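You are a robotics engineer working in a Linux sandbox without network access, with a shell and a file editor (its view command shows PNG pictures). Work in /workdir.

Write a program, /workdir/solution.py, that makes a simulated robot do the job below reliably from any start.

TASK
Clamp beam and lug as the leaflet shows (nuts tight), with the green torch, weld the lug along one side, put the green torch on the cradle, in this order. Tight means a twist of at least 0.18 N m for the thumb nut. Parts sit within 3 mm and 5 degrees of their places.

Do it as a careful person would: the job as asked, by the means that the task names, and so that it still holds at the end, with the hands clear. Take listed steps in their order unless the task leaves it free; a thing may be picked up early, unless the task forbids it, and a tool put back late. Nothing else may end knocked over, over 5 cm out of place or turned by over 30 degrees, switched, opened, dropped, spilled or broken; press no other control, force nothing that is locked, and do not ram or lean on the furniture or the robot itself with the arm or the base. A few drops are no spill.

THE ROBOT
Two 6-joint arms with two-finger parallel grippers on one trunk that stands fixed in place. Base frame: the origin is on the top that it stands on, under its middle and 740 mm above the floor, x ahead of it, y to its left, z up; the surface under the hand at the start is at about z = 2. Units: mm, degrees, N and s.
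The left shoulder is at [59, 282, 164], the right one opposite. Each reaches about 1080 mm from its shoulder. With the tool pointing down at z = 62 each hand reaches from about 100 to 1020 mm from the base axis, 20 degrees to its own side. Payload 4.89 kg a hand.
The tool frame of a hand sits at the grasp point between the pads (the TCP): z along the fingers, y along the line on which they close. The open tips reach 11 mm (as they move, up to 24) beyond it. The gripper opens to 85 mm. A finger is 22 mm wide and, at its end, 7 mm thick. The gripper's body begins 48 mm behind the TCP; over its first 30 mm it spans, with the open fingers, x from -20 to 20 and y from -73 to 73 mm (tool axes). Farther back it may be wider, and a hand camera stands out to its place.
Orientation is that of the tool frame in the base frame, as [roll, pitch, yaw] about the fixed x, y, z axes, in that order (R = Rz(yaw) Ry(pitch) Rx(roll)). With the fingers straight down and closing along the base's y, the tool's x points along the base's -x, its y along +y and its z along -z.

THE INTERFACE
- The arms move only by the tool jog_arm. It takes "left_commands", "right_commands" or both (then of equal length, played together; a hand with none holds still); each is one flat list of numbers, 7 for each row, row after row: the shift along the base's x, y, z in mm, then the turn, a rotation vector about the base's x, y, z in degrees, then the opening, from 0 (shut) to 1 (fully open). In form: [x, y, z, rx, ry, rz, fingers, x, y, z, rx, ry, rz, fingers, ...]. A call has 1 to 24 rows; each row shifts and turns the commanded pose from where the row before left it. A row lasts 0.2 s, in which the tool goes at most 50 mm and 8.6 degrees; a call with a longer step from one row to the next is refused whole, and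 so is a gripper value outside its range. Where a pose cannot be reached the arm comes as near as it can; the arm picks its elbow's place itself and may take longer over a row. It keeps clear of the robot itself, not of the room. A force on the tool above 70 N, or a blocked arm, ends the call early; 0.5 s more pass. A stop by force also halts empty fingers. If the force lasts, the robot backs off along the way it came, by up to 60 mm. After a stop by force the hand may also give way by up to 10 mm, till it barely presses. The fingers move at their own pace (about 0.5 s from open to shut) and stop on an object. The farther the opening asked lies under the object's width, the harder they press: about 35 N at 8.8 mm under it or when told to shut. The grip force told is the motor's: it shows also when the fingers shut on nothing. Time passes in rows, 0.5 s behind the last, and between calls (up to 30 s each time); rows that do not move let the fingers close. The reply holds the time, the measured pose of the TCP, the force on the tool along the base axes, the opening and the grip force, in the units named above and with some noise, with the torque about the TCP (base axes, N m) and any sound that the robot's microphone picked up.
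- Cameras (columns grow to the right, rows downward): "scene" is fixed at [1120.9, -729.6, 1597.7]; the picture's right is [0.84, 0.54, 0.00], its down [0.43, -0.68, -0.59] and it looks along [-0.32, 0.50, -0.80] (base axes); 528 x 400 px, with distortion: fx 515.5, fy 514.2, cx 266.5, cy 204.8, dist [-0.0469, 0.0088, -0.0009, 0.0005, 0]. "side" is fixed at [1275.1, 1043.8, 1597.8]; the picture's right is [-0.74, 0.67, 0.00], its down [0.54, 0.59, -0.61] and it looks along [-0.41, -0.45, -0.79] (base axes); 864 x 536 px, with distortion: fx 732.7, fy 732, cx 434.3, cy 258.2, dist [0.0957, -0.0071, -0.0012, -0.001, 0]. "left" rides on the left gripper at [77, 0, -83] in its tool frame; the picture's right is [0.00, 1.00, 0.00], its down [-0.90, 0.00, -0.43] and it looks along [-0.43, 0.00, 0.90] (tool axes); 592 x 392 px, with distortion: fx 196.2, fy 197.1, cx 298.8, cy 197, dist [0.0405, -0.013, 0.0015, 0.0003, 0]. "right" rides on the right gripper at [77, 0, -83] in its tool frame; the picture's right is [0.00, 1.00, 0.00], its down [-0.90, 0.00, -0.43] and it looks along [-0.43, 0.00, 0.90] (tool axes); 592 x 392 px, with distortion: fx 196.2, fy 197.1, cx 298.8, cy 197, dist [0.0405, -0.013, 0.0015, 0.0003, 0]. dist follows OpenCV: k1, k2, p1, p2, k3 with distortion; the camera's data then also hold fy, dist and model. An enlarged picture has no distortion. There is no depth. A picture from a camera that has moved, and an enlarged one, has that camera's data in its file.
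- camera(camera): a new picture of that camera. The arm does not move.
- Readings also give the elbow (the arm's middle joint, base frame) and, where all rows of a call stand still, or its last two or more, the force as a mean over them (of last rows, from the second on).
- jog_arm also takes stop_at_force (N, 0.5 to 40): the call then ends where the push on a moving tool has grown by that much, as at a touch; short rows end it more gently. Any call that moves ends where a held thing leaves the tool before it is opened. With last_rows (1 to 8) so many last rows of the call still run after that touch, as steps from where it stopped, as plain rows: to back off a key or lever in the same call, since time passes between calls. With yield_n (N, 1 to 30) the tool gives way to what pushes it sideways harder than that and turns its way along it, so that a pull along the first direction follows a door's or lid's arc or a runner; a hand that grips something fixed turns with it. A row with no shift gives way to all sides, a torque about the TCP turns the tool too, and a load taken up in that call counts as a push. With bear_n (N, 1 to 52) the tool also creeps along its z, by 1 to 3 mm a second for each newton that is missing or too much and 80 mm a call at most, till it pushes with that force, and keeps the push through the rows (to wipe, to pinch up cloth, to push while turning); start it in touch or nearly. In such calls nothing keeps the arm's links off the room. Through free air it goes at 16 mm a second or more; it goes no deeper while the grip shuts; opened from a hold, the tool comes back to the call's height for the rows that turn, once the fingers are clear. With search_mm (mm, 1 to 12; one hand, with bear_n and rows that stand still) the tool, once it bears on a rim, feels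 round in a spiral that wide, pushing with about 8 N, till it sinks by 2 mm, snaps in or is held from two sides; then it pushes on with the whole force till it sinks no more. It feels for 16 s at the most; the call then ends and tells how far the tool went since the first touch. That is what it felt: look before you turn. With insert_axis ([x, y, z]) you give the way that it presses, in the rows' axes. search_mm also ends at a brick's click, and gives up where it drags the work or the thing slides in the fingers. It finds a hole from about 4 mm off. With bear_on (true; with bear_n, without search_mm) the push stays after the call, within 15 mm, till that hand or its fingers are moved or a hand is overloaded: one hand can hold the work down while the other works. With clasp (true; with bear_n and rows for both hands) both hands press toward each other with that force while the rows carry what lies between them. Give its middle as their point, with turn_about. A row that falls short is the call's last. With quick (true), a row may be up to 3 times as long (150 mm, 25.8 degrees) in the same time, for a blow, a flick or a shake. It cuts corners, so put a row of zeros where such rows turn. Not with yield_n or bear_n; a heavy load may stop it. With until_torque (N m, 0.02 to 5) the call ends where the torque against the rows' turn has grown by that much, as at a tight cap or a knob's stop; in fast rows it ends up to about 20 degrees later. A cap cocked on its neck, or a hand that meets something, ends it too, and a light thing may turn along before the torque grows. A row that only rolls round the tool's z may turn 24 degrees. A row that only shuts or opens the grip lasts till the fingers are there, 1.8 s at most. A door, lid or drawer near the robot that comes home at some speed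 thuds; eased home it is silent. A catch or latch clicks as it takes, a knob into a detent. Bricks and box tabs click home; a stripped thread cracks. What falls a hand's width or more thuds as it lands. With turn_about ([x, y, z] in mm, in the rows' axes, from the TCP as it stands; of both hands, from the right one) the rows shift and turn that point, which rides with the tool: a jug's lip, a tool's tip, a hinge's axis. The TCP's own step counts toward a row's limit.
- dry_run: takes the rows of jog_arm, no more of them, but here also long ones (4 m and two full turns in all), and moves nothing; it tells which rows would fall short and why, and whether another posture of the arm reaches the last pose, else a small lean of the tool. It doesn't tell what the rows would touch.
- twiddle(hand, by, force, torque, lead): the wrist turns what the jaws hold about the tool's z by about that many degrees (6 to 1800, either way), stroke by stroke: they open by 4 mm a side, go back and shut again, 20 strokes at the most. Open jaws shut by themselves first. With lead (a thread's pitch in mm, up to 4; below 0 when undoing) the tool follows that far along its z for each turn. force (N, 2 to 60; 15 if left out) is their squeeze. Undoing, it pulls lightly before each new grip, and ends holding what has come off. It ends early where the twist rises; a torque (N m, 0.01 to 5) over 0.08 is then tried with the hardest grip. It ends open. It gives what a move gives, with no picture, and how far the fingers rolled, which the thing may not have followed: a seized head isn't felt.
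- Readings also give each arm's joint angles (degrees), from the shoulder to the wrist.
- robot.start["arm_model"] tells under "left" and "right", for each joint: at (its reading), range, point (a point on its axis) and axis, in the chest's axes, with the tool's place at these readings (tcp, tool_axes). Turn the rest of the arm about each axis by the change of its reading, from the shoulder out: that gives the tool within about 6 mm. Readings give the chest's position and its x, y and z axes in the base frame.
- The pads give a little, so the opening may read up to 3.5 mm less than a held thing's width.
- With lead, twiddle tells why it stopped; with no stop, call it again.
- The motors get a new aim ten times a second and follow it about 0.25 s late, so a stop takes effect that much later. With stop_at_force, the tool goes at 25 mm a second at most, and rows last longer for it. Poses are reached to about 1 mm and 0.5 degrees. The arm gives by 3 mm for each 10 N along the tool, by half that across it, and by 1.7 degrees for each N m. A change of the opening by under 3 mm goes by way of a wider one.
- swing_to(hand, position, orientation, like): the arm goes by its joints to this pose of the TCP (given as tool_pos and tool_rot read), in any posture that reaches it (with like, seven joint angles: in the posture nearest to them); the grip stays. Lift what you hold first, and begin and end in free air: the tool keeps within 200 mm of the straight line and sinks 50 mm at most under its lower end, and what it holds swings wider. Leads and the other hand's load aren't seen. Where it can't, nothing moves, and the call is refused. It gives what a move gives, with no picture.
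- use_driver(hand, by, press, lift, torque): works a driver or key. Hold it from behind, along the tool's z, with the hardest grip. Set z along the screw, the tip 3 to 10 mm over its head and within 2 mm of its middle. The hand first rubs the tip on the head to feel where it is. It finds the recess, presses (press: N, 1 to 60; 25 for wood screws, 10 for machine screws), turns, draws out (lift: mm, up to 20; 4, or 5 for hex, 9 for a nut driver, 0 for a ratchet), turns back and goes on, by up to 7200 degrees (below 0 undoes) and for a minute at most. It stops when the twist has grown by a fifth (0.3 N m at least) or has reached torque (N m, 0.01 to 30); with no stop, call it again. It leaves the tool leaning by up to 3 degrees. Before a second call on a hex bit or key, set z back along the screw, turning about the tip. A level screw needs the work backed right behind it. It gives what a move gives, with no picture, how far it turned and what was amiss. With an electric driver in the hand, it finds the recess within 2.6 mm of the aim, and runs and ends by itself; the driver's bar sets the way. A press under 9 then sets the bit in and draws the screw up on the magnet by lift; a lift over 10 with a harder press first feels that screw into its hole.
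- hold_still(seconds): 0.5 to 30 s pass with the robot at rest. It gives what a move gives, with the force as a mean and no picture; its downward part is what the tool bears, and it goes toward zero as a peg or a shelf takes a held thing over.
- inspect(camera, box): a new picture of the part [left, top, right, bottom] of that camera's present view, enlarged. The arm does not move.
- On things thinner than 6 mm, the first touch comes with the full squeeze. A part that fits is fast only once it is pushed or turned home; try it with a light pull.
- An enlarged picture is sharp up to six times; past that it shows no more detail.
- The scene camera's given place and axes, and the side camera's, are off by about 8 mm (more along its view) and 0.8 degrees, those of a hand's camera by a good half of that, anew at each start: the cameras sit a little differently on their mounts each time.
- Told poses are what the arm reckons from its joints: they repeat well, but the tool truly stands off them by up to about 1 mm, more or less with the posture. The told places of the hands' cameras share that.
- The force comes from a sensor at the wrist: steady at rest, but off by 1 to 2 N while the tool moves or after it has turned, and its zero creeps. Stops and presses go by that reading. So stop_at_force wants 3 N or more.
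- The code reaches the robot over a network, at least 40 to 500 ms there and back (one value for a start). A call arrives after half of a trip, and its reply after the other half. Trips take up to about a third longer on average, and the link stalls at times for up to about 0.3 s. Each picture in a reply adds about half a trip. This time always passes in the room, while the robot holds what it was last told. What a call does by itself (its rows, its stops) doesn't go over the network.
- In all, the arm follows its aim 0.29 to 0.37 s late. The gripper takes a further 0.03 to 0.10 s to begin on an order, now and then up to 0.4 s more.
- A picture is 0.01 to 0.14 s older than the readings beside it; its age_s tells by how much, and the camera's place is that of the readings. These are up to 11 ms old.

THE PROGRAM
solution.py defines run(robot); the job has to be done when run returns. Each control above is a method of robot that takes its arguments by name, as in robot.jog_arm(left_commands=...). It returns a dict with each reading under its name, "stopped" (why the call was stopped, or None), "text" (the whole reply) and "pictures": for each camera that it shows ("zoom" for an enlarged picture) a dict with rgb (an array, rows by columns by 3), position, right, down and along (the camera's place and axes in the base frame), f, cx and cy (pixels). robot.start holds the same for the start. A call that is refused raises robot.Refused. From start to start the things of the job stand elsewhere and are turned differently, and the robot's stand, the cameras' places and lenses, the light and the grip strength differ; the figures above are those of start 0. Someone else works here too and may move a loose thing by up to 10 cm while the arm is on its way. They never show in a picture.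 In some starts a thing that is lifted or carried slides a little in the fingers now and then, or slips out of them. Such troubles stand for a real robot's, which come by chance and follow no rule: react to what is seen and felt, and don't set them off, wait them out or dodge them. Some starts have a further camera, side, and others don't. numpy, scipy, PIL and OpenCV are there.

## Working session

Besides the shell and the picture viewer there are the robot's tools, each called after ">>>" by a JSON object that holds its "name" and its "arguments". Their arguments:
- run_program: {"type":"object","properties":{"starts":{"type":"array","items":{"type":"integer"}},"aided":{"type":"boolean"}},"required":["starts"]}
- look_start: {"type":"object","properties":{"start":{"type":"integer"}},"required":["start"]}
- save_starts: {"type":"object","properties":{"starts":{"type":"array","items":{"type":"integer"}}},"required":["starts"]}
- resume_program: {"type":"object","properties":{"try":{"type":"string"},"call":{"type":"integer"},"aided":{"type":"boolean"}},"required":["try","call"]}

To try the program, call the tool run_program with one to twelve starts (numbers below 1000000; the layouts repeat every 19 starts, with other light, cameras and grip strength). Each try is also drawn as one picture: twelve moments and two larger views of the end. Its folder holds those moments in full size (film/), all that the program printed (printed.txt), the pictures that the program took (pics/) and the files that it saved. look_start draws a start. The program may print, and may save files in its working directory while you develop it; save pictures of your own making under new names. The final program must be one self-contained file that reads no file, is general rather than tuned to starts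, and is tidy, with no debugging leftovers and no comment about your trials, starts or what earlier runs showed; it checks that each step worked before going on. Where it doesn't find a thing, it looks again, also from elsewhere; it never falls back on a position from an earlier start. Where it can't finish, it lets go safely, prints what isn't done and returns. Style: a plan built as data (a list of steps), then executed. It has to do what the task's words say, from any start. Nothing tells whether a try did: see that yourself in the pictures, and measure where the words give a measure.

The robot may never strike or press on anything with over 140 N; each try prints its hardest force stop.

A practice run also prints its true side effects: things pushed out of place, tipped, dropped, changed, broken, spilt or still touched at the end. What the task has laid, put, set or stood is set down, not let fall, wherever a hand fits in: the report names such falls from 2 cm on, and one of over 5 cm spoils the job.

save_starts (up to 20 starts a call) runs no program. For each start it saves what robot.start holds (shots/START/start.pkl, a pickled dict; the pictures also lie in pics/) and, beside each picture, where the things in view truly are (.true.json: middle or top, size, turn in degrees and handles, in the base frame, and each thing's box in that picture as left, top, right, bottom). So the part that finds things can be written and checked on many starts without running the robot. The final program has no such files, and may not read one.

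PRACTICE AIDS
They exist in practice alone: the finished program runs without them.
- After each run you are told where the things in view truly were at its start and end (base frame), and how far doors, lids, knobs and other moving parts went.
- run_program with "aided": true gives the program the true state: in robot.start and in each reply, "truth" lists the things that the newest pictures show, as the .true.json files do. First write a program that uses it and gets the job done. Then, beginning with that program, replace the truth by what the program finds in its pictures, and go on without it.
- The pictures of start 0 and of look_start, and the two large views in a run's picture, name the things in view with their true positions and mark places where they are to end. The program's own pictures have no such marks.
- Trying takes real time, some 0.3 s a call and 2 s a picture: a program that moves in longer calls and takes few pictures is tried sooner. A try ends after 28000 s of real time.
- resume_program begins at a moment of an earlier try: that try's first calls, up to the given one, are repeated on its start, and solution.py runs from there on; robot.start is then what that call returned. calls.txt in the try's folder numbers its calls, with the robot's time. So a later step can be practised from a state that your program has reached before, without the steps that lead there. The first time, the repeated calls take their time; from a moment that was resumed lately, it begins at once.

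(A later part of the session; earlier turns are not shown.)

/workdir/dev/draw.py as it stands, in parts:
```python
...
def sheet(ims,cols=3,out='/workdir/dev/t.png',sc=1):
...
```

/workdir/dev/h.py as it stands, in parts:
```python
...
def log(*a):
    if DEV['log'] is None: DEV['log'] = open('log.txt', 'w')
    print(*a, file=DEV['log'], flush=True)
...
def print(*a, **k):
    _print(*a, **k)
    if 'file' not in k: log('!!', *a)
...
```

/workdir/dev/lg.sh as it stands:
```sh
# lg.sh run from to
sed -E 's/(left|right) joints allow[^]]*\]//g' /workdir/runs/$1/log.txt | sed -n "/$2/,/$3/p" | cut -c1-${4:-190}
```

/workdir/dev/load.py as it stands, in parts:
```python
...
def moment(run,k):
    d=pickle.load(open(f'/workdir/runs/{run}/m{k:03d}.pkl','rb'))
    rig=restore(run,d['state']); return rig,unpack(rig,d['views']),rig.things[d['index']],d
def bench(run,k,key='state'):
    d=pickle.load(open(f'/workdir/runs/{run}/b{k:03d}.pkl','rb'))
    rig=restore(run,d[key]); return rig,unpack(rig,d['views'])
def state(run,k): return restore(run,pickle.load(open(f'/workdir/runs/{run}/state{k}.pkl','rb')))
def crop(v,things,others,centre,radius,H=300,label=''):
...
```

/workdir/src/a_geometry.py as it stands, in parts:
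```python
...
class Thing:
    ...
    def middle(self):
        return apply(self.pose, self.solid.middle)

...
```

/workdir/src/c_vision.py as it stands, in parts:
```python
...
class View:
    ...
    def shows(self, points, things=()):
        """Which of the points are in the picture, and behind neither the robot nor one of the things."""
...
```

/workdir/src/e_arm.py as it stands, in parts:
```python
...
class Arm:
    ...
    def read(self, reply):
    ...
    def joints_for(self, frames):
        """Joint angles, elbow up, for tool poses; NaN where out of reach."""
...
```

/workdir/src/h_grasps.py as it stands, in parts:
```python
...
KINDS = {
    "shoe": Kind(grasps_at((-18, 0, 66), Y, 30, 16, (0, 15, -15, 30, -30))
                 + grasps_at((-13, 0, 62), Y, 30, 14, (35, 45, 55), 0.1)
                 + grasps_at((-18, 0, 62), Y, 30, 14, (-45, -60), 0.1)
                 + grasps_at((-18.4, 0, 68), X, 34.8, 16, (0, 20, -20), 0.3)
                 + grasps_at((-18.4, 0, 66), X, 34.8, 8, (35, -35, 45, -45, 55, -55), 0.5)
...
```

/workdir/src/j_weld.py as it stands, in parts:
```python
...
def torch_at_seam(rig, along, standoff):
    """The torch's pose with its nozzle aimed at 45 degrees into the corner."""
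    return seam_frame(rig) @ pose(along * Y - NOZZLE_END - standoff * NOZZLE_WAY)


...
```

>>> {"name": "run_program", "arguments": {"starts": [38,39,40,41,43,45,46,48,49,50,51,52]}}

```text
start 38: the program ran to its end; ended at 169 s after 91 calls; force stops 0; side effects: none; picture: runs/013_start38/film.png
truly, at the start (base frame, mm): beam shoe middle [377.0, 31.0, 30.0], turned -69.0 degrees; forked strap middle [589.0, -181.0, 30.0], turned 104.0 degrees; beam shoe middle [649.0, 154.0, 30.0], turned -83.0 degrees; forked strap middle [667.0, -41.0, 30.0], turned 172.0 degrees; narrow beam middle [673.0, 254.0, 40.0], turned 107.0 degrees; lifting lug middle [390.0, 510.0, 49.0], turned 90.0 degrees; thumb nut middle [655.0, 498.0, 9.0], turned -53.0 degrees; thumb nut middle [572.0, 469.0, 9.0], turned 76.0 degrees; green torch middle [553.0, 582.0, 63.0], turned 115.0 degrees; cradle top [553.0, 582.0, 69.0], turned 115.0 degrees; weld card middle [191.0, 330.0, 84.0], turned 90.0 degrees; leaflet middle [214.0, -113.0, 133.0], turned 87.0 degrees
truly, at the end (base frame, mm): beam shoe middle [490.0, 150.0, 72.0], turned -48.0 degrees; forked strap middle [589.0, -181.0, 30.0], turned 104.0 degrees; beam shoe middle [649.0, 154.0, 30.0], turned -83.0 degrees; forked strap middle [667.0, -41.0, 30.0], turned 172.0 degrees; narrow beam middle [673.0, 254.0, 40.0], turned 107.0 degrees; lifting lug middle [390.0, 510.0, 49.0], turned 90.0 degrees; thumb nut middle [655.0, 498.0, 9.0], turned -53.0 degrees; thumb nut middle [572.0, 469.0, 9.0], turned 76.0 degrees; green torch middle [553.0, 582.0, 63.0], turned 115.0 degrees; cradle top [553.0, 582.0, 69.0], turned 115.0 degrees; leaflet middle [214.0, -113.0, 133.0], turned 87.0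 degrees; weld card middle [191.0, 330.0, 84.0], turned 90.0 degrees
truly, parts that move: green torch trigger slides from 0 (shut) to 5 (open) mm: -0 at the start, -0 to -0 on the way, -0 at the end
stand the first shoe in its ringed holes: no clear way for the right arm
stand the first shoe in its ringed holes: no clear way for the right arm
stand the first shoe in its ringed holes: no clear way for the right arm
Not done: stand the first shoe in its ringed holes; stand the second shoe in its ringed holes; lay the beam into the shoes; put the first strap on its stud; put the second strap on its stud; screw the first nut tight; screw the second nut tight; set the lug into the forks; weld the lug along one side; put the torch on its cradle; leave the card and the leaflet where they stood

start 39: the program ran to its end; ended at 896 s after 479 calls; force stops 0; side effects: none; picture: runs/013_start39/film.png
truly, at the start (base frame, mm): beam shoe middle [596.0, -191.0, 59.0], turned 103.0 degrees; forked strap middle [474.0, -102.0, 47.0], turned -83.0 degrees; beam shoe middle [675.0, -179.0, 54.0], turned -176.0 degrees; forked strap middle [376.0, 45.0, 24.0], turned -29.0 degrees; narrow beam middle [644.0, 142.0, 40.0], turned 108.0 degrees; lifting lug middle [390.0, 510.0, 49.0], turned 90.0 degrees; thumb nut middle [683.0, 303.0, 9.0], turned -129.0 degrees; thumb nut middle [707.0, 404.0, 9.0], turned 6.0 degrees; green torch middle [553.0, 582.0, 63.0], turned 115.0 degrees; cradle top [553.0, 582.0, 69.0], turned 115.0 degrees; weld card middle [191.0, 330.0, 84.0], turned 90.0 degrees; leaflet middle [173.0, -66.0, 133.0], turned 85.0 degrees
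truly, at the end (base frame, mm): beam shoe middle [490.0, 144.0, 89.0], turned -91.0 degrees; forked strap middle [490.0, 170.0, 151.0], turned -90.0 degrees; beam shoe middle [490.0, 356.0, 89.0], turned 89.0 degrees; forked strap middle [490.0, 329.0, 151.0], turned 89.0 degrees; narrow beam middle [489.0, 250.0, 92.0], turned 90.0 degrees; lifting lug middle [489.0, 250.0, 173.0], turned -90.0 degrees; thumb nut middle [490.0, 370.0, 149.0], turned -56.0 degrees; thumb nut middle [490.0, 130.0, 149.0], turned 67.0 degrees; green torch middle [553.0, 582.0, 63.0], turned 115.0 degrees; cradle top [553.0, 582.0, 69.0], turned 115.0 degrees; weld card middle [198.0, 336.0, 84.0], turned 90.0 degrees; leaflet middle [177.0, -66.0, 133.0], turned 86.0 degrees
truly, parts that move: green torch trigger slides from 0 (shut) to 5 (open) mm: -0 at the start, -0 to 5 on the way, -0 at the end; bench welder switch turns from 0 (shut) to 90 (open) degrees: 90 at the start, 90 to 90 on the way, 90 at the end

start 40: the program ran to its end; ended at 567 s after 302 calls; force stops 0; side effects: none; picture: runs/013_start40/film.png
truly, at the start (base frame, mm): beam shoe middle [619.0, -331.0, 30.0], turned -148.0 degrees; forked strap middle [365.0, 12.0, 24.0], turned -88.0 degrees; beam shoe middle [409.0, -149.0, 59.0], turned 39.0 degrees; forked strap middle [652.0, -63.0, 24.0], turned -12.0 degrees; narrow beam middle [632.0, 192.0, 40.0], turned 90.0 degrees; lifting lug middle [390.0, 410.0, 49.0], turned 90.0 degrees; thumb nut middle [711.0, 336.0, 9.0], turned 136.0 degrees; thumb nut middle [650.0, 351.0, 9.0], turned -50.0 degrees; green torch middle [553.0, 482.0, 63.0], turned 115.0 degrees; cradle top [553.0, 482.0, 69.0], turned 115.0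 degrees; weld card middle [191.0, 230.0, 84.0], turned 90.0 degrees; leaflet middle [187.0, -142.0, 133.0], turned 90.0 degrees; green torch trigger middle [551.0, 502.0, 85.0], slid to -0.0 (shut 0.0, open 5.0); bench welder switch middle [296.0, 682.0, 188.0], turned to 90.0 degrees (shut 0.0, open 90.0)
truly, at the end (base frame, mm): beam shoe middle [490.0, 44.0, 89.0], turned -90.0 degrees; forked strap middle [365.0, 12.0, 24.0], turned -88.0 degrees; beam shoe middle [490.0, 256.0, 89.0], turned 90.0 degrees; forked strap middle [490.0, 71.0, 151.0], turned -90.0 degrees; narrow beam middle [490.0, 150.0, 92.0], turned 90.0 degrees; lifting lug middle [390.0, 410.0, 49.0], turned 90.0 degrees; thumb nut middle [711.0, 336.0, 9.0], turned 136.0 degrees; thumb nut middle [650.0, 351.0, 9.0], turned -50.0 degrees; green torch middle [553.0, 482.0, 63.0], turned 115.0 degrees; cradle top [553.0, 482.0, 69.0], turned 115.0 degrees; leaflet middle [187.0, -142.0, 133.0], turned 90.0 degrees; weld card middle [191.0, 230.0, 84.0], turned 90.0 degrees
truly, parts that move: green torch trigger slides from 0 (shut) to 5 (open) mm: -0 at the start, -0 to -0 on the way, -0 at the end; bench welder switch turns from 0 (shut) to 90 (open) degrees: 90 at the start, 90 to 90 on the way, 90 at the end
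put the second strap on its stud: the fingers met something on their way to the strap
put the second strap on its stud: the fingers met something on their way to the strap
put the second strap on its stud: the fingers met something on their way to the strap
Not done: put the second strap on its stud; screw the first nut tight; screw the second nut tight; set the lug into the forks; weld the lug along one side; put the torch on its cradle; leave the card and the leaflet where they stood

start 41: the program ran to its end; ended at 1132 s after 576 calls; force stops 0; side effects: none; picture: runs/013_start41/film.png
truly, at the start (base frame, mm): beam shoe middle [610.0, -119.0, 61.0], turned 90.0 degrees; forked strap middle [395.0, -105.0, 24.0], turned -113.0 degrees; beam shoe middle [614.0, 105.0, 33.0], turned -160.0 degrees; forked strap middle [539.0, -123.0, 47.0], turned -92.0 degrees; narrow beam middle [669.0, 273.0, 40.0], turned -107.0 degrees; lifting lug middle [390.0, 510.0, 49.0], turned 90.0 degrees; thumb nut middle [695.0, 109.0, 9.0], turned 125.0 degrees; thumb nut middle [554.0, 479.0, 9.0], turned 109.0 degrees; green torch middle [553.0, 582.0, 63.0], turned 115.0 degrees; cradle top [553.0, 582.0, 69.0], turned 115.0 degrees; weld card middle [191.0, 330.0, 84.0], turned 90.0 degrees; leaflet middle [197.0, -92.0, 133.0], turned 101.0 degrees
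truly, at the end (base frame, mm): beam shoe middle [490.0, 356.0, 89.0], turned 89.0 degrees; forked strap middle [490.0, 329.0, 151.0], turned 90.0 degrees; beam shoe middle [490.0, 144.0, 89.0], turned -91.0 degrees; forked strap middle [490.0, 171.0, 151.0], turned -90.0 degrees; narrow beam middle [489.0, 250.0, 92.0], turned 90.0 degrees; lifting lug middle [490.0, 250.0, 173.0], turned -90.0 degrees; thumb nut middle [489.0, 130.0, 149.0], turned -163.0 degrees; thumb nut middle [490.0, 370.0, 149.0], turned 165.0 degrees; green torch middle [553.0, 583.0, 63.0], turned 115.0 degrees; cradle top [553.0, 582.0, 69.0], turned 115.0 degrees; weld card middle [199.0, 335.0, 84.0], turned 90.0 degrees; leaflet middle [197.0, -92.0, 133.0], turned 101.0 degrees
truly, parts that move: green torch trigger slides from 0 (shut) to 5 (open) mm: -0 at the start, -0 to 5 on the way, -0 at the end; bench welder switch turns from 0 (shut) to 90 (open) degrees: 90 at the start, 90 to 90 on the way, 90 at the end
weld the lug along one side: a place is out of the left arm's reach

start 43: the program ran to its end; ended at 1131 s after 535 calls; force stops 0; side effects: none; picture: runs/013_start43/film.png
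truly, at the start (base frame, mm): beam shoe middle [681.0, -14.0, 59.0], turned -151.0 degrees; forked strap middle [635.0, -152.0, 33.0], turned -32.0 degrees; beam shoe middle [421.0, 27.0, 30.0], turned -152.0 degrees; forked strap middle [552.0, -32.0, 47.0], turned -23.0 degrees; narrow beam middle [697.0, 254.0, 40.0], turned -96.0 degrees; lifting lug middle [390.0, 510.0, 49.0], turned 90.0 degrees; thumb nut middle [637.0, 446.0, 9.0], turned -50.0 degrees; thumb nut middle [713.0, 578.0, 9.0], turned -36.0 degrees; green torch middle [553.0, 582.0, 63.0], turned 115.0 degrees; cradle top [553.0, 582.0, 69.0], turned 115.0 degrees; leaflet middle [205.0, -67.0, 133.0], turned 88.0 degrees; green torch trigger middle [551.0, 602.0, 85.0], slid to -0.0 (shut 0.0, open 5.0); weld card middle [191.0, 330.0, 84.0], turned 90.0 degrees
truly, at the end (base frame, mm): beam shoe middle [490.0, 356.0, 89.0], turned 90.0 degrees; forked strap middle [490.0, 328.0, 151.0], turned 90.0 degrees; beam shoe middle [490.0, 144.0, 89.0], turned -91.0 degrees; forked strap middle [490.0, 171.0, 151.0], turned -91.0 degrees; narrow beam middle [490.0, 249.0, 92.0], turned 90.0 degrees; lifting lug middle [490.0, 249.0, 173.0], turned -90.0 degrees; thumb nut middle [490.0, 370.0, 149.0], turned 18.0 degrees; thumb nut middle [490.0, 130.0, 149.0], turned 3.0 degrees; green torch middle [553.0, 583.0, 63.0], turned 115.0 degrees; cradle top [553.0, 582.0, 69.0], turned 115.0 degrees; weld card middle [199.0, 338.0, 84.0], turned 90.0 degrees; leaflet middle [205.0, -67.0, 133.0], turned 88.0 degrees
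truly, parts that move: green torch trigger slides from 0 (shut) to 5 (open) mm: -0 at the start, -0 to 5 on the way, -0 at the end; bench welder switch turns from 0 (shut) to 90 (open) degrees: 90 at the start, 90 to 90 on the way, 90 at the end

start 45: the program ran to its end; ended at 1019 s after 620 calls; force stops 0; side effects: lw card was pushed out of place; picture: runs/013_start45/film.png
truly, at the start (base frame, mm): beam shoe middle [397.0, -168.0, 30.0], turned -76.0 degrees; forked strap middle [356.0, 257.0, 24.0], turned -88.0 degrees; beam shoe middle [610.0, -84.0, 61.0], turned 90.0 degrees; forked strap middle [470.0, -94.0, 47.0], turned 90.0 degrees; narrow beam middle [663.0, 68.0, 40.0], turned 86.0 degrees; lifting lug middle [390.0, 460.0, 49.0], turned 90.0 degrees; thumb nut middle [460.0, 479.0, 9.0], turned 17.0 degrees; thumb nut middle [642.0, 347.0, 9.0], turned 116.0 degrees; green torch middle [553.0, 532.0, 63.0], turned 115.0 degrees; cradle top [553.0, 532.0, 69.0], turned 115.0 degrees; weld card middle [191.0, 280.0, 84.0], turned 90.0 degrees; leaflet middle [180.0, -118.0, 133.0], turned 92.0 degrees
truly, at the end (base frame, mm): beam shoe middle [490.0, 94.0, 89.0], turned -90.0 degrees; forked strap middle [490.0, 122.0, 151.0], turned -90.0 degrees; beam shoe middle [490.0, 306.0, 89.0], turned 90.0 degrees; forked strap middle [490.0, 279.0, 151.0], turned 90.0 degrees; narrow beam middle [490.0, 200.0, 92.0], turned 90.0 degrees; lifting lug middle [490.0, 201.0, 173.0], turned -90.0 degrees; thumb nut middle [490.0, 80.0, 149.0], turned 140.0 degrees; thumb nut middle [490.0, 320.0, 149.0], turned -169.0 degrees; green torch middle [554.0, 532.0, 63.0], turned 115.0 degrees; cradle top [553.0, 532.0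, 69.0], turned 115.0 degrees; weld card middle [253.0, 282.0, 84.0], turned 90.0 degrees; leaflet middle [180.0, -118.0, 133.0], turned 92.0 degrees
truly, parts that move: bench welder switch turns from 0 (shut) to 90 (open) degrees: 90 at the start, 90 to 90 on the way, 90 at the end; green torch trigger slides from 0 (shut) to 5 (open) mm: -0 at the start, -0 to -0 on the way, -0 at the end
weld the lug along one side: a place is out of the left arm's reach
weld the lug along one side: a place is out of the left arm's reach
weld the lug along one side: a place is out of the left arm's reach
Not done: weld the lug along one side; put the torch on its cradle; leave the card and the leaflet where they stood

start 46: the program ran to its end; ended at 418 s after 285 calls; force stops 0; side effects: none; picture: runs/013_start46/film.png
truly, at the start (base frame, mm): beam shoe middle [683.0, -189.0, 30.0], turned 75.0 degrees; forked strap middle [564.0, -200.0, 23.0], turned -126.0 degrees; beam shoe middle [628.0, 98.0, 30.0], turned -83.0 degrees; forked strap middle [302.0, 342.0, 24.0], turned -23.0 degrees; narrow beam middle [660.0, 259.0, 40.0], turned 103.0 degrees; lifting lug middle [390.0, 510.0, 49.0], turned 90.0 degrees; thumb nut middle [677.0, 416.0, 9.0], turned 48.0 degrees; thumb nut middle [701.0, 526.0, 9.0], turned -162.0 degrees; green torch middle [553.0, 582.0, 63.0], turned 115.0 degrees; cradle top [553.0, 582.0, 69.0], turned 115.0 degrees; leaflet middle [215.0, -102.0, 133.0], turned 91.0 degrees; green torch trigger middle [551.0, 602.0, 85.0], slid to -0.0 (shut 0.0, open 5.0); weld card middle [191.0, 330.0, 84.0], turned 90.0 degrees
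truly, at the end (base frame, mm): beam shoe middle [490.0, 144.0, 89.0], turned -90.0 degrees; forked strap middle [564.0, -200.0, 23.0], turned -126.0 degrees; beam shoe middle [490.0, 356.0, 89.0], turned 90.0 degrees; forked strap middle [303.0, 342.0, 24.0], turned -23.0 degrees; narrow beam middle [490.0, 250.0, 92.0], turned 90.0 degrees; lifting lug middle [390.0, 510.0, 49.0], turned 90.0 degrees; thumb nut middle [677.0, 416.0, 9.0], turned 48.0 degrees; thumb nut middle [701.0, 526.0, 9.0], turned -162.0 degrees; green torch middle [553.0, 582.0, 63.0], turned 115.0 degrees; cradle top [553.0, 582.0, 69.0], turned 115.0 degrees; leaflet middle [215.0, -102.0, 133.0], turned 91.0 degrees; weld card middle [202.0, 331.0, 84.0], turned 93.0 degrees
truly, parts that move: green torch trigger slides from 0 (shut) to 5 (open) mm: -0 at the start, -0 to -0 on the way, -0 at the end
lay the beam into the shoes: the beam is not where it was
put the first strap on its stud: no clear way for the right arm
put the first strap on its stud: no clear way for the right arm
put the first strap on its stud: no clear way for the right arm
Not done: put the first strap on its stud; put the second strap on its stud; screw the first nut tight; screw the second nut tight; set the lug into the forks; weld the lug along one side; put the torch on its cradle; leave the card and the leaflet where they stood

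start 48: the program ran to its end; ended at 241 s after 124 calls; force stops 0; side effects: none; picture: runs/013_start48/film.png
truly, at the start (base frame, mm): beam shoe middle [693.0, -154.0, 30.0], turned -91.0 degrees; forked strap middle [351.0, 118.0, 24.0], turned -101.0 degrees; beam shoe middle [610.0, -34.0, 61.0], turned 90.0 degrees; forked strap middle [380.0, -101.0, 24.0], turned -114.0 degrees; narrow beam middle [673.0, 171.0, 40.0], turned 125.0 degrees; lifting lug middle [390.0, 510.0, 49.0], turned 90.0 degrees; thumb nut middle [474.0, 474.0, 9.0], turned 139.0 degrees; thumb nut middle [443.0, 624.0, 9.0], turned -73.0 degrees; green torch middle [553.0, 582.0, 63.0], turned 115.0 degrees; cradle top [553.0, 582.0, 69.0], turned 115.0 degrees; green torch trigger middle [551.0, 602.0, 85.0], slid to -0.0 (shut 0.0, open 5.0); leaflet middle [184.0, -66.0, 133.0], turned 90.0 degrees
truly, at the end (base frame, mm): beam shoe middle [694.0, -153.0, 30.0], turned 64.0 degrees; forked strap middle [351.0, 118.0, 24.0], turned -101.0 degrees; beam shoe middle [490.0, 356.0, 89.0], turned 90.0 degrees; forked strap middle [380.0, -101.0, 24.0], turned -114.0 degrees; narrow beam middle [673.0, 171.0, 40.0], turned 125.0 degrees; lifting lug middle [390.0, 510.0, 49.0], turned 90.0 degrees; thumb nut middle [474.0, 474.0, 9.0], turned 139.0 degrees; thumb nut middle [443.0, 624.0, 9.0], turned -73.0 degrees; green torch middle [553.0, 582.0, 63.0], turned 115.0 degrees; cradle top [553.0, 582.0, 69.0], turned 115.0 degrees; weld card middle [203.0, 333.0, 84.0], turned 93.0 degrees; leaflet middle [184.0, -66.0, 133.0], turned 90.0 degrees
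truly, parts that move: green torch trigger slides from 0 (shut) to 5 (open) mm: -0 at the start, -0 to -0 on the way, -0 at the end
stand the second shoe in its ringed holes: the fingers met something on their way to the shoe
stand the second shoe in its ringed holes: the fingers met something on their way to the shoe
stand the second shoe in its ringed holes: the fingers met something on their way to the shoe
Not done: stand the second shoe in its ringed holes; lay the beam into the shoes; put the first strap on its stud; put the second strap on its stud; screw the first nut tight; screw the second nut tight; set the lug into the forks; weld the lug along one side; put the torch on its cradle; leave the card and the leaflet where they stood

start 49: the program ran to its end; ended at 271 s after 153 calls; force stops 0; side effects: none; picture: runs/013_start49/film.png
truly, at the start (base frame, mm): beam shoe middle [575.0, -301.0, 59.0], turned 132.0 degrees; forked strap middle [685.0, -240.0, 24.0], turned 89.0 degrees; beam shoe middle [610.0, -134.0, 61.0], turned 90.0 degrees; forked strap middle [413.0, -164.0, 29.0], turned 89.0 degrees; narrow beam middle [671.0, 19.0, 40.0], turned 96.0 degrees; lifting lug middle [390.0, 410.0, 49.0], turned 90.0 degrees; thumb nut middle [650.0, 172.0, 9.0], turned 24.0 degrees; thumb nut middle [608.0, 376.0, 9.0], turned 38.0 degrees; green torch middle [553.0, 483.0, 63.0], turned 115.0 degrees; cradle top [553.0, 483.0, 69.0], turned 115.0 degrees; weld card middle [191.0, 230.0, 84.0], turned 90.0 degrees; leaflet middle [274.0, -161.0, 133.0], turned 94.0 degrees; green torch trigger middle [551.0, 502.0, 85.0], slid to -0.0 (shut 0.0, open 5.0)
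truly, at the end (base frame, mm): beam shoe middle [490.0, 44.0, 89.0], turned -90.0 degrees; forked strap middle [685.0, -240.0, 24.0], turned 89.0 degrees; beam shoe middle [490.0, 250.0, 72.0], turned -48.0 degrees; forked strap middle [413.0, -164.0, 29.0], turned 89.0 degrees; narrow beam middle [671.0, 19.0, 40.0], turned 96.0 degrees; lifting lug middle [390.0, 410.0, 49.0], turned 90.0 degrees; thumb nut middle [650.0, 172.0, 9.0], turned 24.0 degrees; thumb nut middle [608.0, 376.0, 9.0], turned 38.0 degrees; green torch middle [553.0, 483.0, 63.0], turned 115.0 degrees; cradle top [553.0, 483.0, 69.0], turned 115.0 degrees; leaflet middle [274.0, -161.0, 133.0], turned 94.0 degrees; weld card middle [191.0, 230.0, 84.0], turned 90.0 degrees
truly, parts that move: green torch trigger slides from 0 (shut) to 5 (open) mm: -0 at the start, -0 to -0 on the way, -0 at the end; bench welder switch turns from 0 (shut) to 90 (open) degrees: 90 at the start, 90 to 90 on the way, 90 at the end
stand the second shoe in its ringed holes: the shoe slipped out of the fingers
stand the second shoe in its ringed holes: no clear way for the right arm
stand the second shoe in its ringed holes: no clear way for the right arm
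Not done: stand the second shoe in its ringed holes; lay the beam into the shoes; put the first strap on its stud; put the second strap on its stud; screw the first nut tight; screw the second nut tight; set the lug into the forks; weld the lug along one side; put the torch on its cradle; leave the card and the leaflet where they stood

start 50: the program ran to its end; ended at 273 s after 151 calls; force stops 0; side effects: none; picture: runs/013_start50/film.png
truly, at the start (base frame, mm): beam shoe middle [600.0, -355.0, 30.0], turned 83.0 degrees; forked strap middle [377.0, -90.0, 24.0], turned -134.0 degrees; beam shoe middle [636.0, -48.0, 30.0], turned 44.0 degrees; forked strap middle [383.0, -202.0, 24.0], turned -76.0 degrees; narrow beam middle [647.0, 173.0, 40.0], turned -80.0 degrees; lifting lug middle [390.0, 410.0, 49.0], turned 90.0 degrees; thumb nut middle [702.0, 350.0, 9.0], turned 10.0 degrees; thumb nut middle [642.0, 352.0, 9.0], turned -123.0 degrees; green torch middle [553.0, 482.0, 63.0], turned 115.0 degrees; cradle top [553.0, 482.0, 69.0], turned 115.0 degrees; weld card middle [191.0, 230.0, 84.0], turned 90.0 degrees; leaflet middle [217.0, -201.0, 133.0], turned 90.0 degrees; bench welder switch middle [296.0, 682.0, 188.0], turned to 90.0 degrees (shut 0.0, open 90.0)
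truly, at the end (base frame, mm): beam shoe middle [592.0, -320.0, 29.0], turned 19.0 degrees; forked strap middle [377.0, -90.0, 24.0], turned -134.0 degrees; beam shoe middle [490.0, 44.0, 89.0], turned -90.0 degrees; forked strap middle [383.0, -202.0, 24.0], turned -76.0 degrees; narrow beam middle [647.0, 173.0, 40.0], turned -80.0 degrees; lifting lug middle [390.0, 410.0, 49.0], turned 90.0 degrees; thumb nut middle [702.0, 350.0, 9.0], turned 10.0 degrees; thumb nut middle [642.0, 352.0, 9.0], turned -123.0 degrees; green torch middle [553.0, 482.0, 63.0], turned 115.0 degrees; cradle top [553.0, 482.0, 69.0], turned 115.0 degrees; leaflet middle [217.0, -201.0, 133.0], turned 90.0 degrees; weld card middle [191.0, 230.0, 84.0], turned 90.0 degrees
truly, parts that move: bench welder switch turns from 0 (shut) to 90 (open) degrees: 90 at the start, 90 to 90 on the way, 90 at the end; green torch trigger slides from 0 (shut) to 5 (open) mm: -0 at the start, -0 to -0 on the way, -0 at the end
stand the second shoe in its ringed holes: the shoe slipped out of the fingers
stand the second shoe in its ringed holes: no hand can take the shoe as it lies
stand the second shoe in its ringed holes: no hand can take the shoe as it lies
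Not done: stand the second shoe in its ringed holes; lay the beam into the shoes; put the first strap on its stud; put the second strap on its stud; screw the first nut tight; screw the second nut tight; set the lug into the forks; weld the lug along one side; put the torch on its cradle; leave the card and the leaflet where they stood

start 51: the program ran to its end; ended at 1271 s after 674 calls; force stops 0; side effects: none; picture: runs/013_start51/film.png
truly, at the start (base frame, mm): beam shoe middle [731.0, -278.0, 30.0], turned 146.0 degrees; forked strap middle [686.0, -132.0, 24.0], turned -88.0 degrees; beam shoe middle [703.0, 12.0, 30.0], turned 118.0 degrees; forked strap middle [404.0, -115.0, 24.0], turned 122.0 degrees; narrow beam middle [679.0, 244.0, 40.0], turned -77.0 degrees; lifting lug middle [390.0, 460.0, 49.0], turned 90.0 degrees; thumb nut middle [627.0, 399.0, 9.0], turned -77.0 degrees; thumb nut middle [381.0, 581.0, 9.0], turned -38.0 degrees; green torch middle [553.0, 532.0, 63.0], turned 115.0 degrees; cradle top [553.0, 532.0, 69.0], turned 115.0 degrees; weld card middle [191.0, 280.0, 84.0], turned 90.0 degrees; leaflet middle [210.0, -99.0, 133.0], turned 82.0 degrees
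truly, at the end (base frame, mm): beam shoe middle [490.0, 306.0, 89.0], turned 89.0 degrees; forked strap middle [490.0, 121.0, 151.0], turned -91.0 degrees; beam shoe middle [490.0, 94.0, 89.0], turned -91.0 degrees; forked strap middle [490.0, 279.0, 151.0], turned 89.0 degrees; narrow beam middle [490.0, 200.0, 92.0], turned -90.0 degrees; lifting lug middle [490.0, 201.0, 173.0], turned -88.0 degrees; thumb nut middle [490.0, 320.0, 149.0], turned -3.0 degrees; thumb nut middle [490.0, 80.0, 149.0], turned -53.0 degrees; green torch middle [552.0, 532.0, 63.0], turned 115.0 degrees; cradle top [553.0, 532.0, 69.0], turned 115.0 degrees; leaflet middle [210.0, -99.0, 133.0], turned 82.0 degrees; weld card middle [201.0, 277.0, 84.0], turned 90.0 degrees
truly, parts that move: green torch trigger slides from 0 (shut) to 5 (open) mm: -0 at the start, -0 to 5 on the way, -0 at the end; bench welder switch turns from 0 (shut) to 90 (open) degrees: 90 at the start, 90 to 90 on the way, 90 at the end
stand the first shoe in its ringed holes: the shoe slipped out of the fingers
stand the first shoe in its ringed holes: the shoe slipped out of the fingers
put the first strap on its stud: the strap slipped out of the fingers

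start 52: the program ran to its end; ended at 952 s after 527 calls; force stops 0; side effects: none; picture: runs/013_start52/film.png
truly, at the start (base frame, mm): beam shoe middle [692.0, -17.0, 59.0], turned 107.0 degrees; forked strap middle [388.0, -17.0, 24.0], turned 113.0 degrees; beam shoe middle [673.0, -78.0, 41.0], turned 153.0 degrees; forked strap middle [528.0, -27.0, 47.0], turned -9.0 degrees; narrow beam middle [657.0, 252.0, 40.0], turned 98.0 degrees; lifting lug middle [390.0, 510.0, 49.0], turned 90.0 degrees; thumb nut middle [657.0, 105.0, 9.0], turned 157.0 degrees; thumb nut middle [617.0, 464.0, 9.0], turned -177.0 degrees; green torch middle [553.0, 582.0, 63.0], turned 115.0 degrees; cradle top [553.0, 582.0, 69.0], turned 115.0 degrees; leaflet middle [208.0, -101.0, 133.0], turned 88.0 degrees; green torch trigger middle [551.0, 602.0, 85.0], slid to -0.0 (shut 0.0, open 5.0)
truly, at the end (base frame, mm): beam shoe middle [490.0, 356.0, 89.0], turned 90.0 degrees; forked strap middle [490.0, 171.0, 151.0], turned -90.0 degrees; beam shoe middle [490.0, 144.0, 89.0], turned -91.0 degrees; forked strap middle [490.0, 329.0, 151.0], turned 90.0 degrees; narrow beam middle [490.0, 250.0, 92.0], turned 90.0 degrees; lifting lug middle [490.0, 249.0, 173.0], turned -90.0 degrees; thumb nut middle [490.0, 370.0, 149.0], turned -104.0 degrees; thumb nut middle [490.0, 130.0, 149.0], turned -129.0 degrees; green torch middle [554.0, 582.0, 63.0], turned 115.0 degrees; cradle top [553.0, 582.0, 69.0], turned 115.0 degrees; leaflet middle [208.0, -101.0, 133.0], turned 88.0 degrees; weld card middle [199.0, 335.0, 84.0], turned 90.0 degrees
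truly, parts that move: green torch trigger slides from 0 (shut) to 5 (open) mm: -0 at the start, -0 to 5 on the way, -0 at the end; bench welder switch turns from 0 (shut) to 90 (open) degrees: 90 at the start, 90 to 90 on the way, 90 at the end
```

```bash
cd /workdir; for s in 38 46 49; do echo == $s; grep -n "PLAN\|!!" runs/013_start$s/log.txt | cut -c1-170 | tail -7; done; echo == 45; grep -n -B4 "out of the left" runs/013_start45/log.txt | head -8 | cut -c1-200; echo == 40;  grep -n -B7 "fingers met" runs/013_start40/log.txt | head -9| cut -c1-200; echo == 48;  bash dev/lg.sh 013_start48 "STEP 2" "fingers met" 200; for s in 49 50 51; do echo == $s; grep -B6 "slipped" runs/013_start$s/log.txt | cut -c1-250; done
```

```text
== 38
56: PLAN shoe [489. 150.  73.] right w30  to [488.7 349.8  42. ] h-90.0 t0.0 cost 2.2 (1.1 1.0) lean 45 45 2s
58:!! stand the first shoe in its ringed holes: no clear way for the right arm
60: PLAN shoe [489. 150.  73.] right w30  to [488.7 349.8  42. ] h-90.0 t0.0 cost 2.2 (1.1 1.0) lean 45 45 2s
62:!! stand the first shoe in its ringed holes: no clear way for the right arm
64: PLAN shoe [489. 150.  73.] right w30  to [488.7 349.8  42. ] h-90.0 t0.0 cost 2.2 (1.1 1.0) lean 45 45 3s
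66:!! stand the first shoe in its ringed holes: no clear way for the right arm
67:!! Not done: stand the first shoe in its ringed holes; stand the second shoe in its ringed holes; lay the beam into the shoes; put the first strap on its stud; put the
== 46
165: PLAN strap [302. 342.  24.] right w41  to [490.  129.6 132. ] h90.0 t0.0 cost 0.8 (0.6 0.2) lean 10 0 2s
167:!! put the first strap on its stud: no clear way for the right arm
169: PLAN strap [302. 342.  24.] right w41  to [490.  129.6 132. ] h90.0 t0.0 cost 0.8 (0.6 0.2) lean 10 0 2s
171:!! put the first strap on its stud: no clear way for the right arm
173: PLAN strap [302. 342.  24.] right w41  to [490.  129.6 132. ] h90.0 t0.0 cost 0.8 (0.6 0.2) lean 10 0 3s
175:!! put the first strap on its stud: no clear way for the right arm
176:!! Not done: put the first strap on its stud; put the second strap on its stud; screw the first nut tight; screw the second nut tight; set the lug into the forks; wel
== 49
69:!! stand the second shoe in its ringed holes: the shoe slipped out of the fingers
73: PLAN shoe [612.   6.  34.] right w10 STOP to [523.3 216.6  77.8] h120.8 t90.0 cost 7.5 (0.5 0.0) lean 8 0 9s
96: PLAN shoe [490. 250.  73.] right w30  to [490.1 249.8  42. ] h-90.0 t0.0 cost 2.2 (1.1 1.0) lean 45 45 1s
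98:!! stand the second shoe in its ringed holes: no clear way for the right arm
100: PLAN shoe [490. 250.  73.] right w30  to [490.1 249.8  42. ] h-90.0 t0.0 cost 2.2 (1.1 1.0) lean 45 45 1s
102:!! stand the second shoe in its ringed holes: no clear way for the right arm
103:!! Not done: stand the second shoe in its ringed holes; lay the beam into the shoes; put the first strap on its stud; put the second strap on its stud; screw the firs
== 45
314-  528 908.7s take/set_fingers l [611.1 560.1 93.9] e[0.1 0.2 0.4] F[-0.9 -0.2 0.8] T[0.07 -0.22 0.01] o30.0 g43.4
315-  529 911.6s take/move l [611.1 560.0 154.1] e[0.0 -0.1 0.2] F[-0.2 0.3 -5.2] T[-0.01 -0.13 0.02] o30.0 g42.8
316-  530 912.6s measure/measure l [611.0 559.9 154.1] e[0.0 0.0 0.0] F[-0.1 0.5 -5.6] T[-0.05 -0.1 0.03] o30.0 g43.8
317- M71 torch True [526.6 521.1 144.5] h-155.1 t0.5 moved [-0.3   0.36 -0.34] [-0.01  0.03 -0.16] sc 0.67/296 le 0.64/294 si 0.73/359
318:!! weld the lug along one side: a place is out of the left arm's reach
--
338-  564 951.1s take/set_fingers l [611.3 559.5 94.0] e[-0.0 -0.6 0.6] F[-1.3 -1.0 0.4] T[0.15 -0.22 0.02] o30.0 g43.2
339-  565 954.0s take/move l [611.2 559.4 154.1] e[-0.1 -0.1 0.1] F[-0.3 0.2 -5.1] T[0.02 -0.14 0.02] o30.0 g43.9
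== 40
153- B32 leaflet 0.71/1163 card 0.85/945 beam 0.72/1374 shoe 0.74/1406 shoe 0.68/1379 strap 0.69/1675 strap 0.73/2126 nut 0.85/379 nut 0.87/374 lug 0.67/812 torch 0.67/1809
154- PLAN strap [364.  12.  25.] right w22 STOP to [319.2 -60.9  12.2] h89.9 t9.6 cost 7.3 (2.3 0.1) lean 10 10 9s
155-  255 465.4s take/set_fingers r [318.4 -277.3 448.8] e[-0.3 -0.4 0.2] F[-1.2 -2.0 1.2] T[0.09 -0.04 -0.01] o32.4 g0.1
156-  256 469.5s take/travel r [363.6 58.4 118.0] e[0.2 -0.4 0.0] F[-0.5 -0.4 0.4] T[0.07 -0.05 0.02] o32.4 g0.1
157- M33 strap True [365.2 -31.7  12.3] h91.8 t9.7 moved [-0.48  0.07 -0.45] [-0.17 -0.33 -0.2 ] sc 0.88/305 ri 0.87/258 le 0.80/211 si 0.85/163
158-  262 475.7s take/move r [362.1 58.9 117.3] e[-0.6 -0.3 0.0] F[-0.8 -0.4 0.5] T[0.08 -0.08 0.03] o32.4 g0.0
159-  263 480.5s take/feel_to r [362.9 48.2 59.5] e[0.1 0.8 11.2] F[-0.6 0.1 1.0] T[-0.07 0.02 -0.01] o32.4 g0.1 stopped in row 19 (right hand): the force on the tool changed by as much as was asked; 
160:!! put the second strap on its stud: the fingers met something on their way to the strap
--
== 48
STEP 2 stand the second shoe in its ringed holes (call 69, 298s)
  70 135.5s park/travel l [318.6 276.8 448.2] e[-0.3 -0.1 -0.2] F[0.2 1.0 -3.6] T[-0.07 -0.03 -0.11] o48.3 g0.0
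 find card True 6 views [200.2 332.9   0. ] h2.6 t0.0 0.86/866 1s
 B8 leaflet 0.79/1217 beam 0.83/1833 shoe 0.75/1821 shoe 0.65/1862 strap 0.70/2049 strap 0.72/2042 nut 0.91/282 nut 0.86/214 lug 0.68/688 torch 0.69/1299 card 0.86/866
 PLAN shoe [ 692. -154.   30.] left w30 STOP to [442.6 150.4  77.8] h165.9 t90.0 cost 6.8 (0.2 0.1) lean 15 15 12s
  77 150.8s take/set_fingers l [318.8 276.9 448.1] e[-0.1 0.0 -0.3] F[0.3 0.7 -4.4] T[-0.03 -0.05 -0.09] o48.3 g0.0
  78 155.4s take/travel l [692.2 -138.1 101.5] e[-0.2 -0.2 -1.2] F[0.6 0.3 -1.2] T[-0.08 0.11 -0.04] o48.3 g0.1
 M9 shoe True [ 693.1 -107.5   36.2] h-22.9 t90.0 moved [-0.1  -0.22  0.04] [0.2  0.29 0.02] sc 0.67/253 ri 0.74/329 le 0.88/287 si 0.87/276
  84 159.1s take/move l [692.4 -138.2 102.6] e[-0.3 0.1 -0.1] F[0.8 0.1 0.0] T[-0.01 0.14 -0.06] o48.3 g0.0
  85 163.6s take/feel_to l [693.3 -153.7 46.4] e[1.0 2.7 11.4] F[-0.5 0.0 0.2] T[-0.01 -0.15 0.04] o48.6 g0.5 stopped in row 19 (left hand): the force on the tool changed by as much as was asked; the 
!! stand the second shoe in its ringed holes: the fingers met something on their way to the shoe
== 49
  86 174.7s take/feel_to r [610.6 -122.1 87.8] e[0.2 0.1 -0.7] F[0.0 -0.5 0.3] T[0.07 0.01 0.02] o48.4 g0.2
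  87 176.3s take/set_fingers r [610.4 -122.1 87.9] e[-0.1 0.1 -0.5] F[-0.7 -0.6 0.4] T[0.05 0.07 0.0] o30.1 g25.3
  88 179.2s take/move r [609.8 -121.8 137.6] e[-0.6 0.3 -1.3] F[0.0 -0.2 -4.2] T[0.05 0.0 -0.02] o30.1 g26.1
  89 180.5s measure/measure r [609.9 -121.8 137.6] e[0.0 0.0 0.0] F[0.0 -0.1 -4.0] T[0.04 0.0 -0.01] o30.1 g25.6
 M10 shoe True [ 610.3 -140.2   64.5] h-90.1 t0.3 moved [ 0.08 -0.38  1.13] [ 0.26  0.12 -0.11] sc 0.75/280 ri 0.71/322 le 0.79/258 si 0.81/329
  94 185.6s lower/travel r [604.9 18.5 193.8] e[115.0 -250.0 34.8] F[0.2 0.1 -0.2] T[-0.02 0.03 0.01] o0.0 g21.0 stopped in row 10 (right hand): the held thing left the tool; the commanded pose is now the measured one
!! stand the second shoe in its ringed holes: the shoe slipped out of the fingers
== 50
  130 243.4s take/feel_to l [600.4 -314.0 66.5] e[0.9 -0.6 -0.2] F[-0.2 0.0 0.6] T[0.0 -0.01 0.01] o27.6 g0.0
  131 244.7s take/set_fingers l [600.4 -314.1 66.7] e[0.7 -0.6 0.0] F[0.5 -1.5 1.4] T[0.07 0.04 0.02] o9.9 g37.3
  132 247.5s take/move l [601.6 -314.5 117.2] e[1.2 -0.4 -0.5] F[-0.4 -0.1 -4.7] T[0.13 -0.08 -0.01] o9.9 g36.6
  133 248.6s measure/measure l [601.5 -314.5 117.2] e[0.0 0.0 0.0] F[-0.3 0.4 -4.6] T[0.06 -0.07 -0.02] o9.9 g37.1
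 M16 shoe True [ 606.5 -311.2   87.2] h-68.2 t90.2 moved [-0.9  -1.    0.36] [ 0.05 -0.07 -0.15] sc 0.79/338 ri 0.70/91 le 0.85/221 si 0.79/350
  138 252.7s lower/travel l [681.0 -123.7 174.8] e[-0.2 -144.3 -25.2] F[1.2 0.7 1.2] T[-0.11 0.19 -0.02] o0.0 g29.9 stopped in row 10 (left hand): the held thing left the tool; the commanded pose is now the measured one
!! stand the second shoe in its ringed holes: the shoe slipped out of the fingers
== 51
  34 119.0s take/travel l [706.2 7.7 106.0] e[-0.3 0.0 0.3] F[0.0 -4.1 1.8] T[0.58 0.0 0.03] o48.4 g0.1
 M3 shoe True [682.4  53.5  36.3] h96.7 t89.9 moved [-0.07 -0.19 -0.09] [-0.09  0.23  0.  ] sc 0.78/330 ri 0.77/319 le 0.83/296 si 0.83/403
  40 123.1s take/move l [706.3 7.9 106.3] e[-0.4 0.3 0.7] F[-0.5 -4.0 1.4] T[0.57 -0.06 0.02] o48.4 g0.0
  41 127.9s take/feel_to l [706.3 7.7 35.6] e[-0.4 0.2 0.0] F[0.2 -0.5 -0.1] T[0.1 0.05 0.0] o48.4 g0.0
  42 129.7s take/set_fingers l [706.2 7.8 35.9] e[-0.5 0.3 0.3] F[0.1 -0.2 0.1] T[0.01 0.04 0.0] o29.9 g30.7
  43 133.5s take/move l [706.0 7.8 87.3] e[-0.2 0.0 0.4] F[-0.2 -0.8 -0.5] T[0.11 0.0 0.02] o0.0 g25.2 stopped in row 10 (left hand): the held thing left the tool; the commanded pose is now the measured one
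!! stand the first shoe in its ringed holes: the shoe slipped out of the fingers
--
  52 175.7s take/travel l [699.4 -22.1 105.0] e[-0.1 -0.1 -0.6] F[0.3 -0.7 -0.4] T[0.11 0.06 0.0] o48.4 g0.0
 M5 shoe True [682.8  27.1  36.2] h60.7 t89.9 moved [-0.07 -0.02  0.  ] [-0.02  0.2   0.07] sc 0.76/303 ri 0.73/284 le 0.88/296 si 0.87/400
  58 179.9s take/move l [699.5 -21.9 105.3] e[-0.2 0.1 -0.2] F[0.1 -1.1 -0.3] T[0.2 0.01 0.03] o48.4 g0.0
  59 184.7s take/feel_to l [700.3 -21.8 35.2] e[0.6 0.3 -0.3] F[-0.1 0.1 0.2] T[-0.03 -0.03 -0.02] o48.4 g0.1
  60 186.5s take/set_fingers l [700.4 -21.8 35.2] e[0.6 0.3 -0.3] F[1.0 0.2 0.0] T[-0.05 0.03 -0.04] o29.9 g30.7
  61 189.5s take/move l [700.8 -22.3 85.6] e[0.4 -0.5 -0.6] F[0.0 -0.3 -0.2] T[0.03 0.01 -0.03] o0.0 g22.2 stopped in row 10 (left hand): the held thing left the tool; the commanded pose is now the measured one
!! stand the first shoe in its ringed holes: the shoe slipped out of the fingers
--
  295 520.2s take/travel l [381.9 -77.8 102.2] e[-0.5 0.0 1.0] F[-0.2 2.1 -0.8] T[-0.29 -0.03 0.01] o59.2 g0.0
 M37 strap True [381.8 -78.2  12.3] h-57.7 t9.7 moved [-0.11 -0.1   0.05] [ 0.19 -0.38  0.08] sc 0.82/354 ri 0.90/318 le 0.90/300 si 0.91/343
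  301 524.6s take/move l [382.1 -77.6 102.3] e[0.4 0.6 1.0] F[0.1 2.4 -1.0] T[-0.36 0.02 0.01] o59.2 g0.1
  302 529.5s take/feel_to l [381.7 -78.2 31.9] e[-0.3 0.3 0.6] F[-0.2 -0.2 -0.3] T[0.02 -0.04 0.02] o59.2 g0.0
  303 531.3s take/set_fingers l [381.7 -78.1 32.1] e[-0.2 0.4 0.7] F[-0.2 -0.2 0.1] T[0.04 -0.03 0.0] o41.2 g30.7
  304 535.1s take/move l [381.7 -77.8 88.0] e[0.0 0.3 0.9] F[0.0 -0.2 -0.6] T[0.04 -0.01 -0.01] o0.0 g25.0 stopped in row 11 (left hand): the held thing left the tool; the commanded pose is now the measured one
!! put the first strap on its stud: the strap slipped out of the fingers
```

```bash
cd /workdir && cat > /tmp/a.py <<'E'
exec(open('/workdir/dev/load.py').read())
ims=[]
for run,k in (('013_start40',33),('013_start48',9)):
    rig,views,t,d=moment(run,k); t.pose=d['after']
    for v,p in list(zip(views,d['poses'])):
        v.pose=p; ims.append(crop(v,[t],rig.things,t.middle,t.solid.radius+10,280,run[-2:]))
import re
k=int(re.findall(r' B(\d+)',open('/workdir/runs/013_start50/log.txt').read())[-1])
rig,views=bench('013_start50',k,'end')
t=[t for t in rig.things if t.name=='shoe' and t not in rig.fitted][0]; print(t.pose)
for v in views:
    if v.shows(t.middle[None])[0]: ims.append(crop(v,[t],rig.things,t.middle,t.solid.radius+60,280,'50'))
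sheet(ims,4)
rig=state('013_start45',9); a=rig.arms['left']
for al in (-33,33):
  for so in (12.5,70): print(a.joints_for(torch_at_seam(rig,al,so)@KINDS['torch'].grasps[0].pose),a.low,a.high)
E
python /tmp/a.py
```

```text
[[  -0.94   -0.02    0.34  569.53]
 [  -0.33    0.35   -0.88 -281.2 ]
 [  -0.1    -0.94   -0.34   44.58]
 [   0.      0.      0.      1.  ]]
[[ 4.12 41.35 51.29 63.7  88.13  3.37]] [ -55.  -50.   22.   15.   28. -171.] [ 75.  80. 148. 190. 152. 171.]
[[ 3.92 50.25 29.48 50.78 88.23  3.2 ]] [ -55.  -50.   22.   15.   28. -171.] [ 75.  80. 148. 190. 152. 171.]
[[ 9.   44.68 45.54 61.51 85.77  7.66]] [ -55.  -50.   22.   15.   28. -171.] [ 75.  80. 148. 190. 152. 171.]
[[ 8.57 55.87 18.91 46.04 85.98  7.28]] [ -55.  -50.   22.   15.   28. -171.] [ 75.  80. 148. 190. 152. 171.]
```

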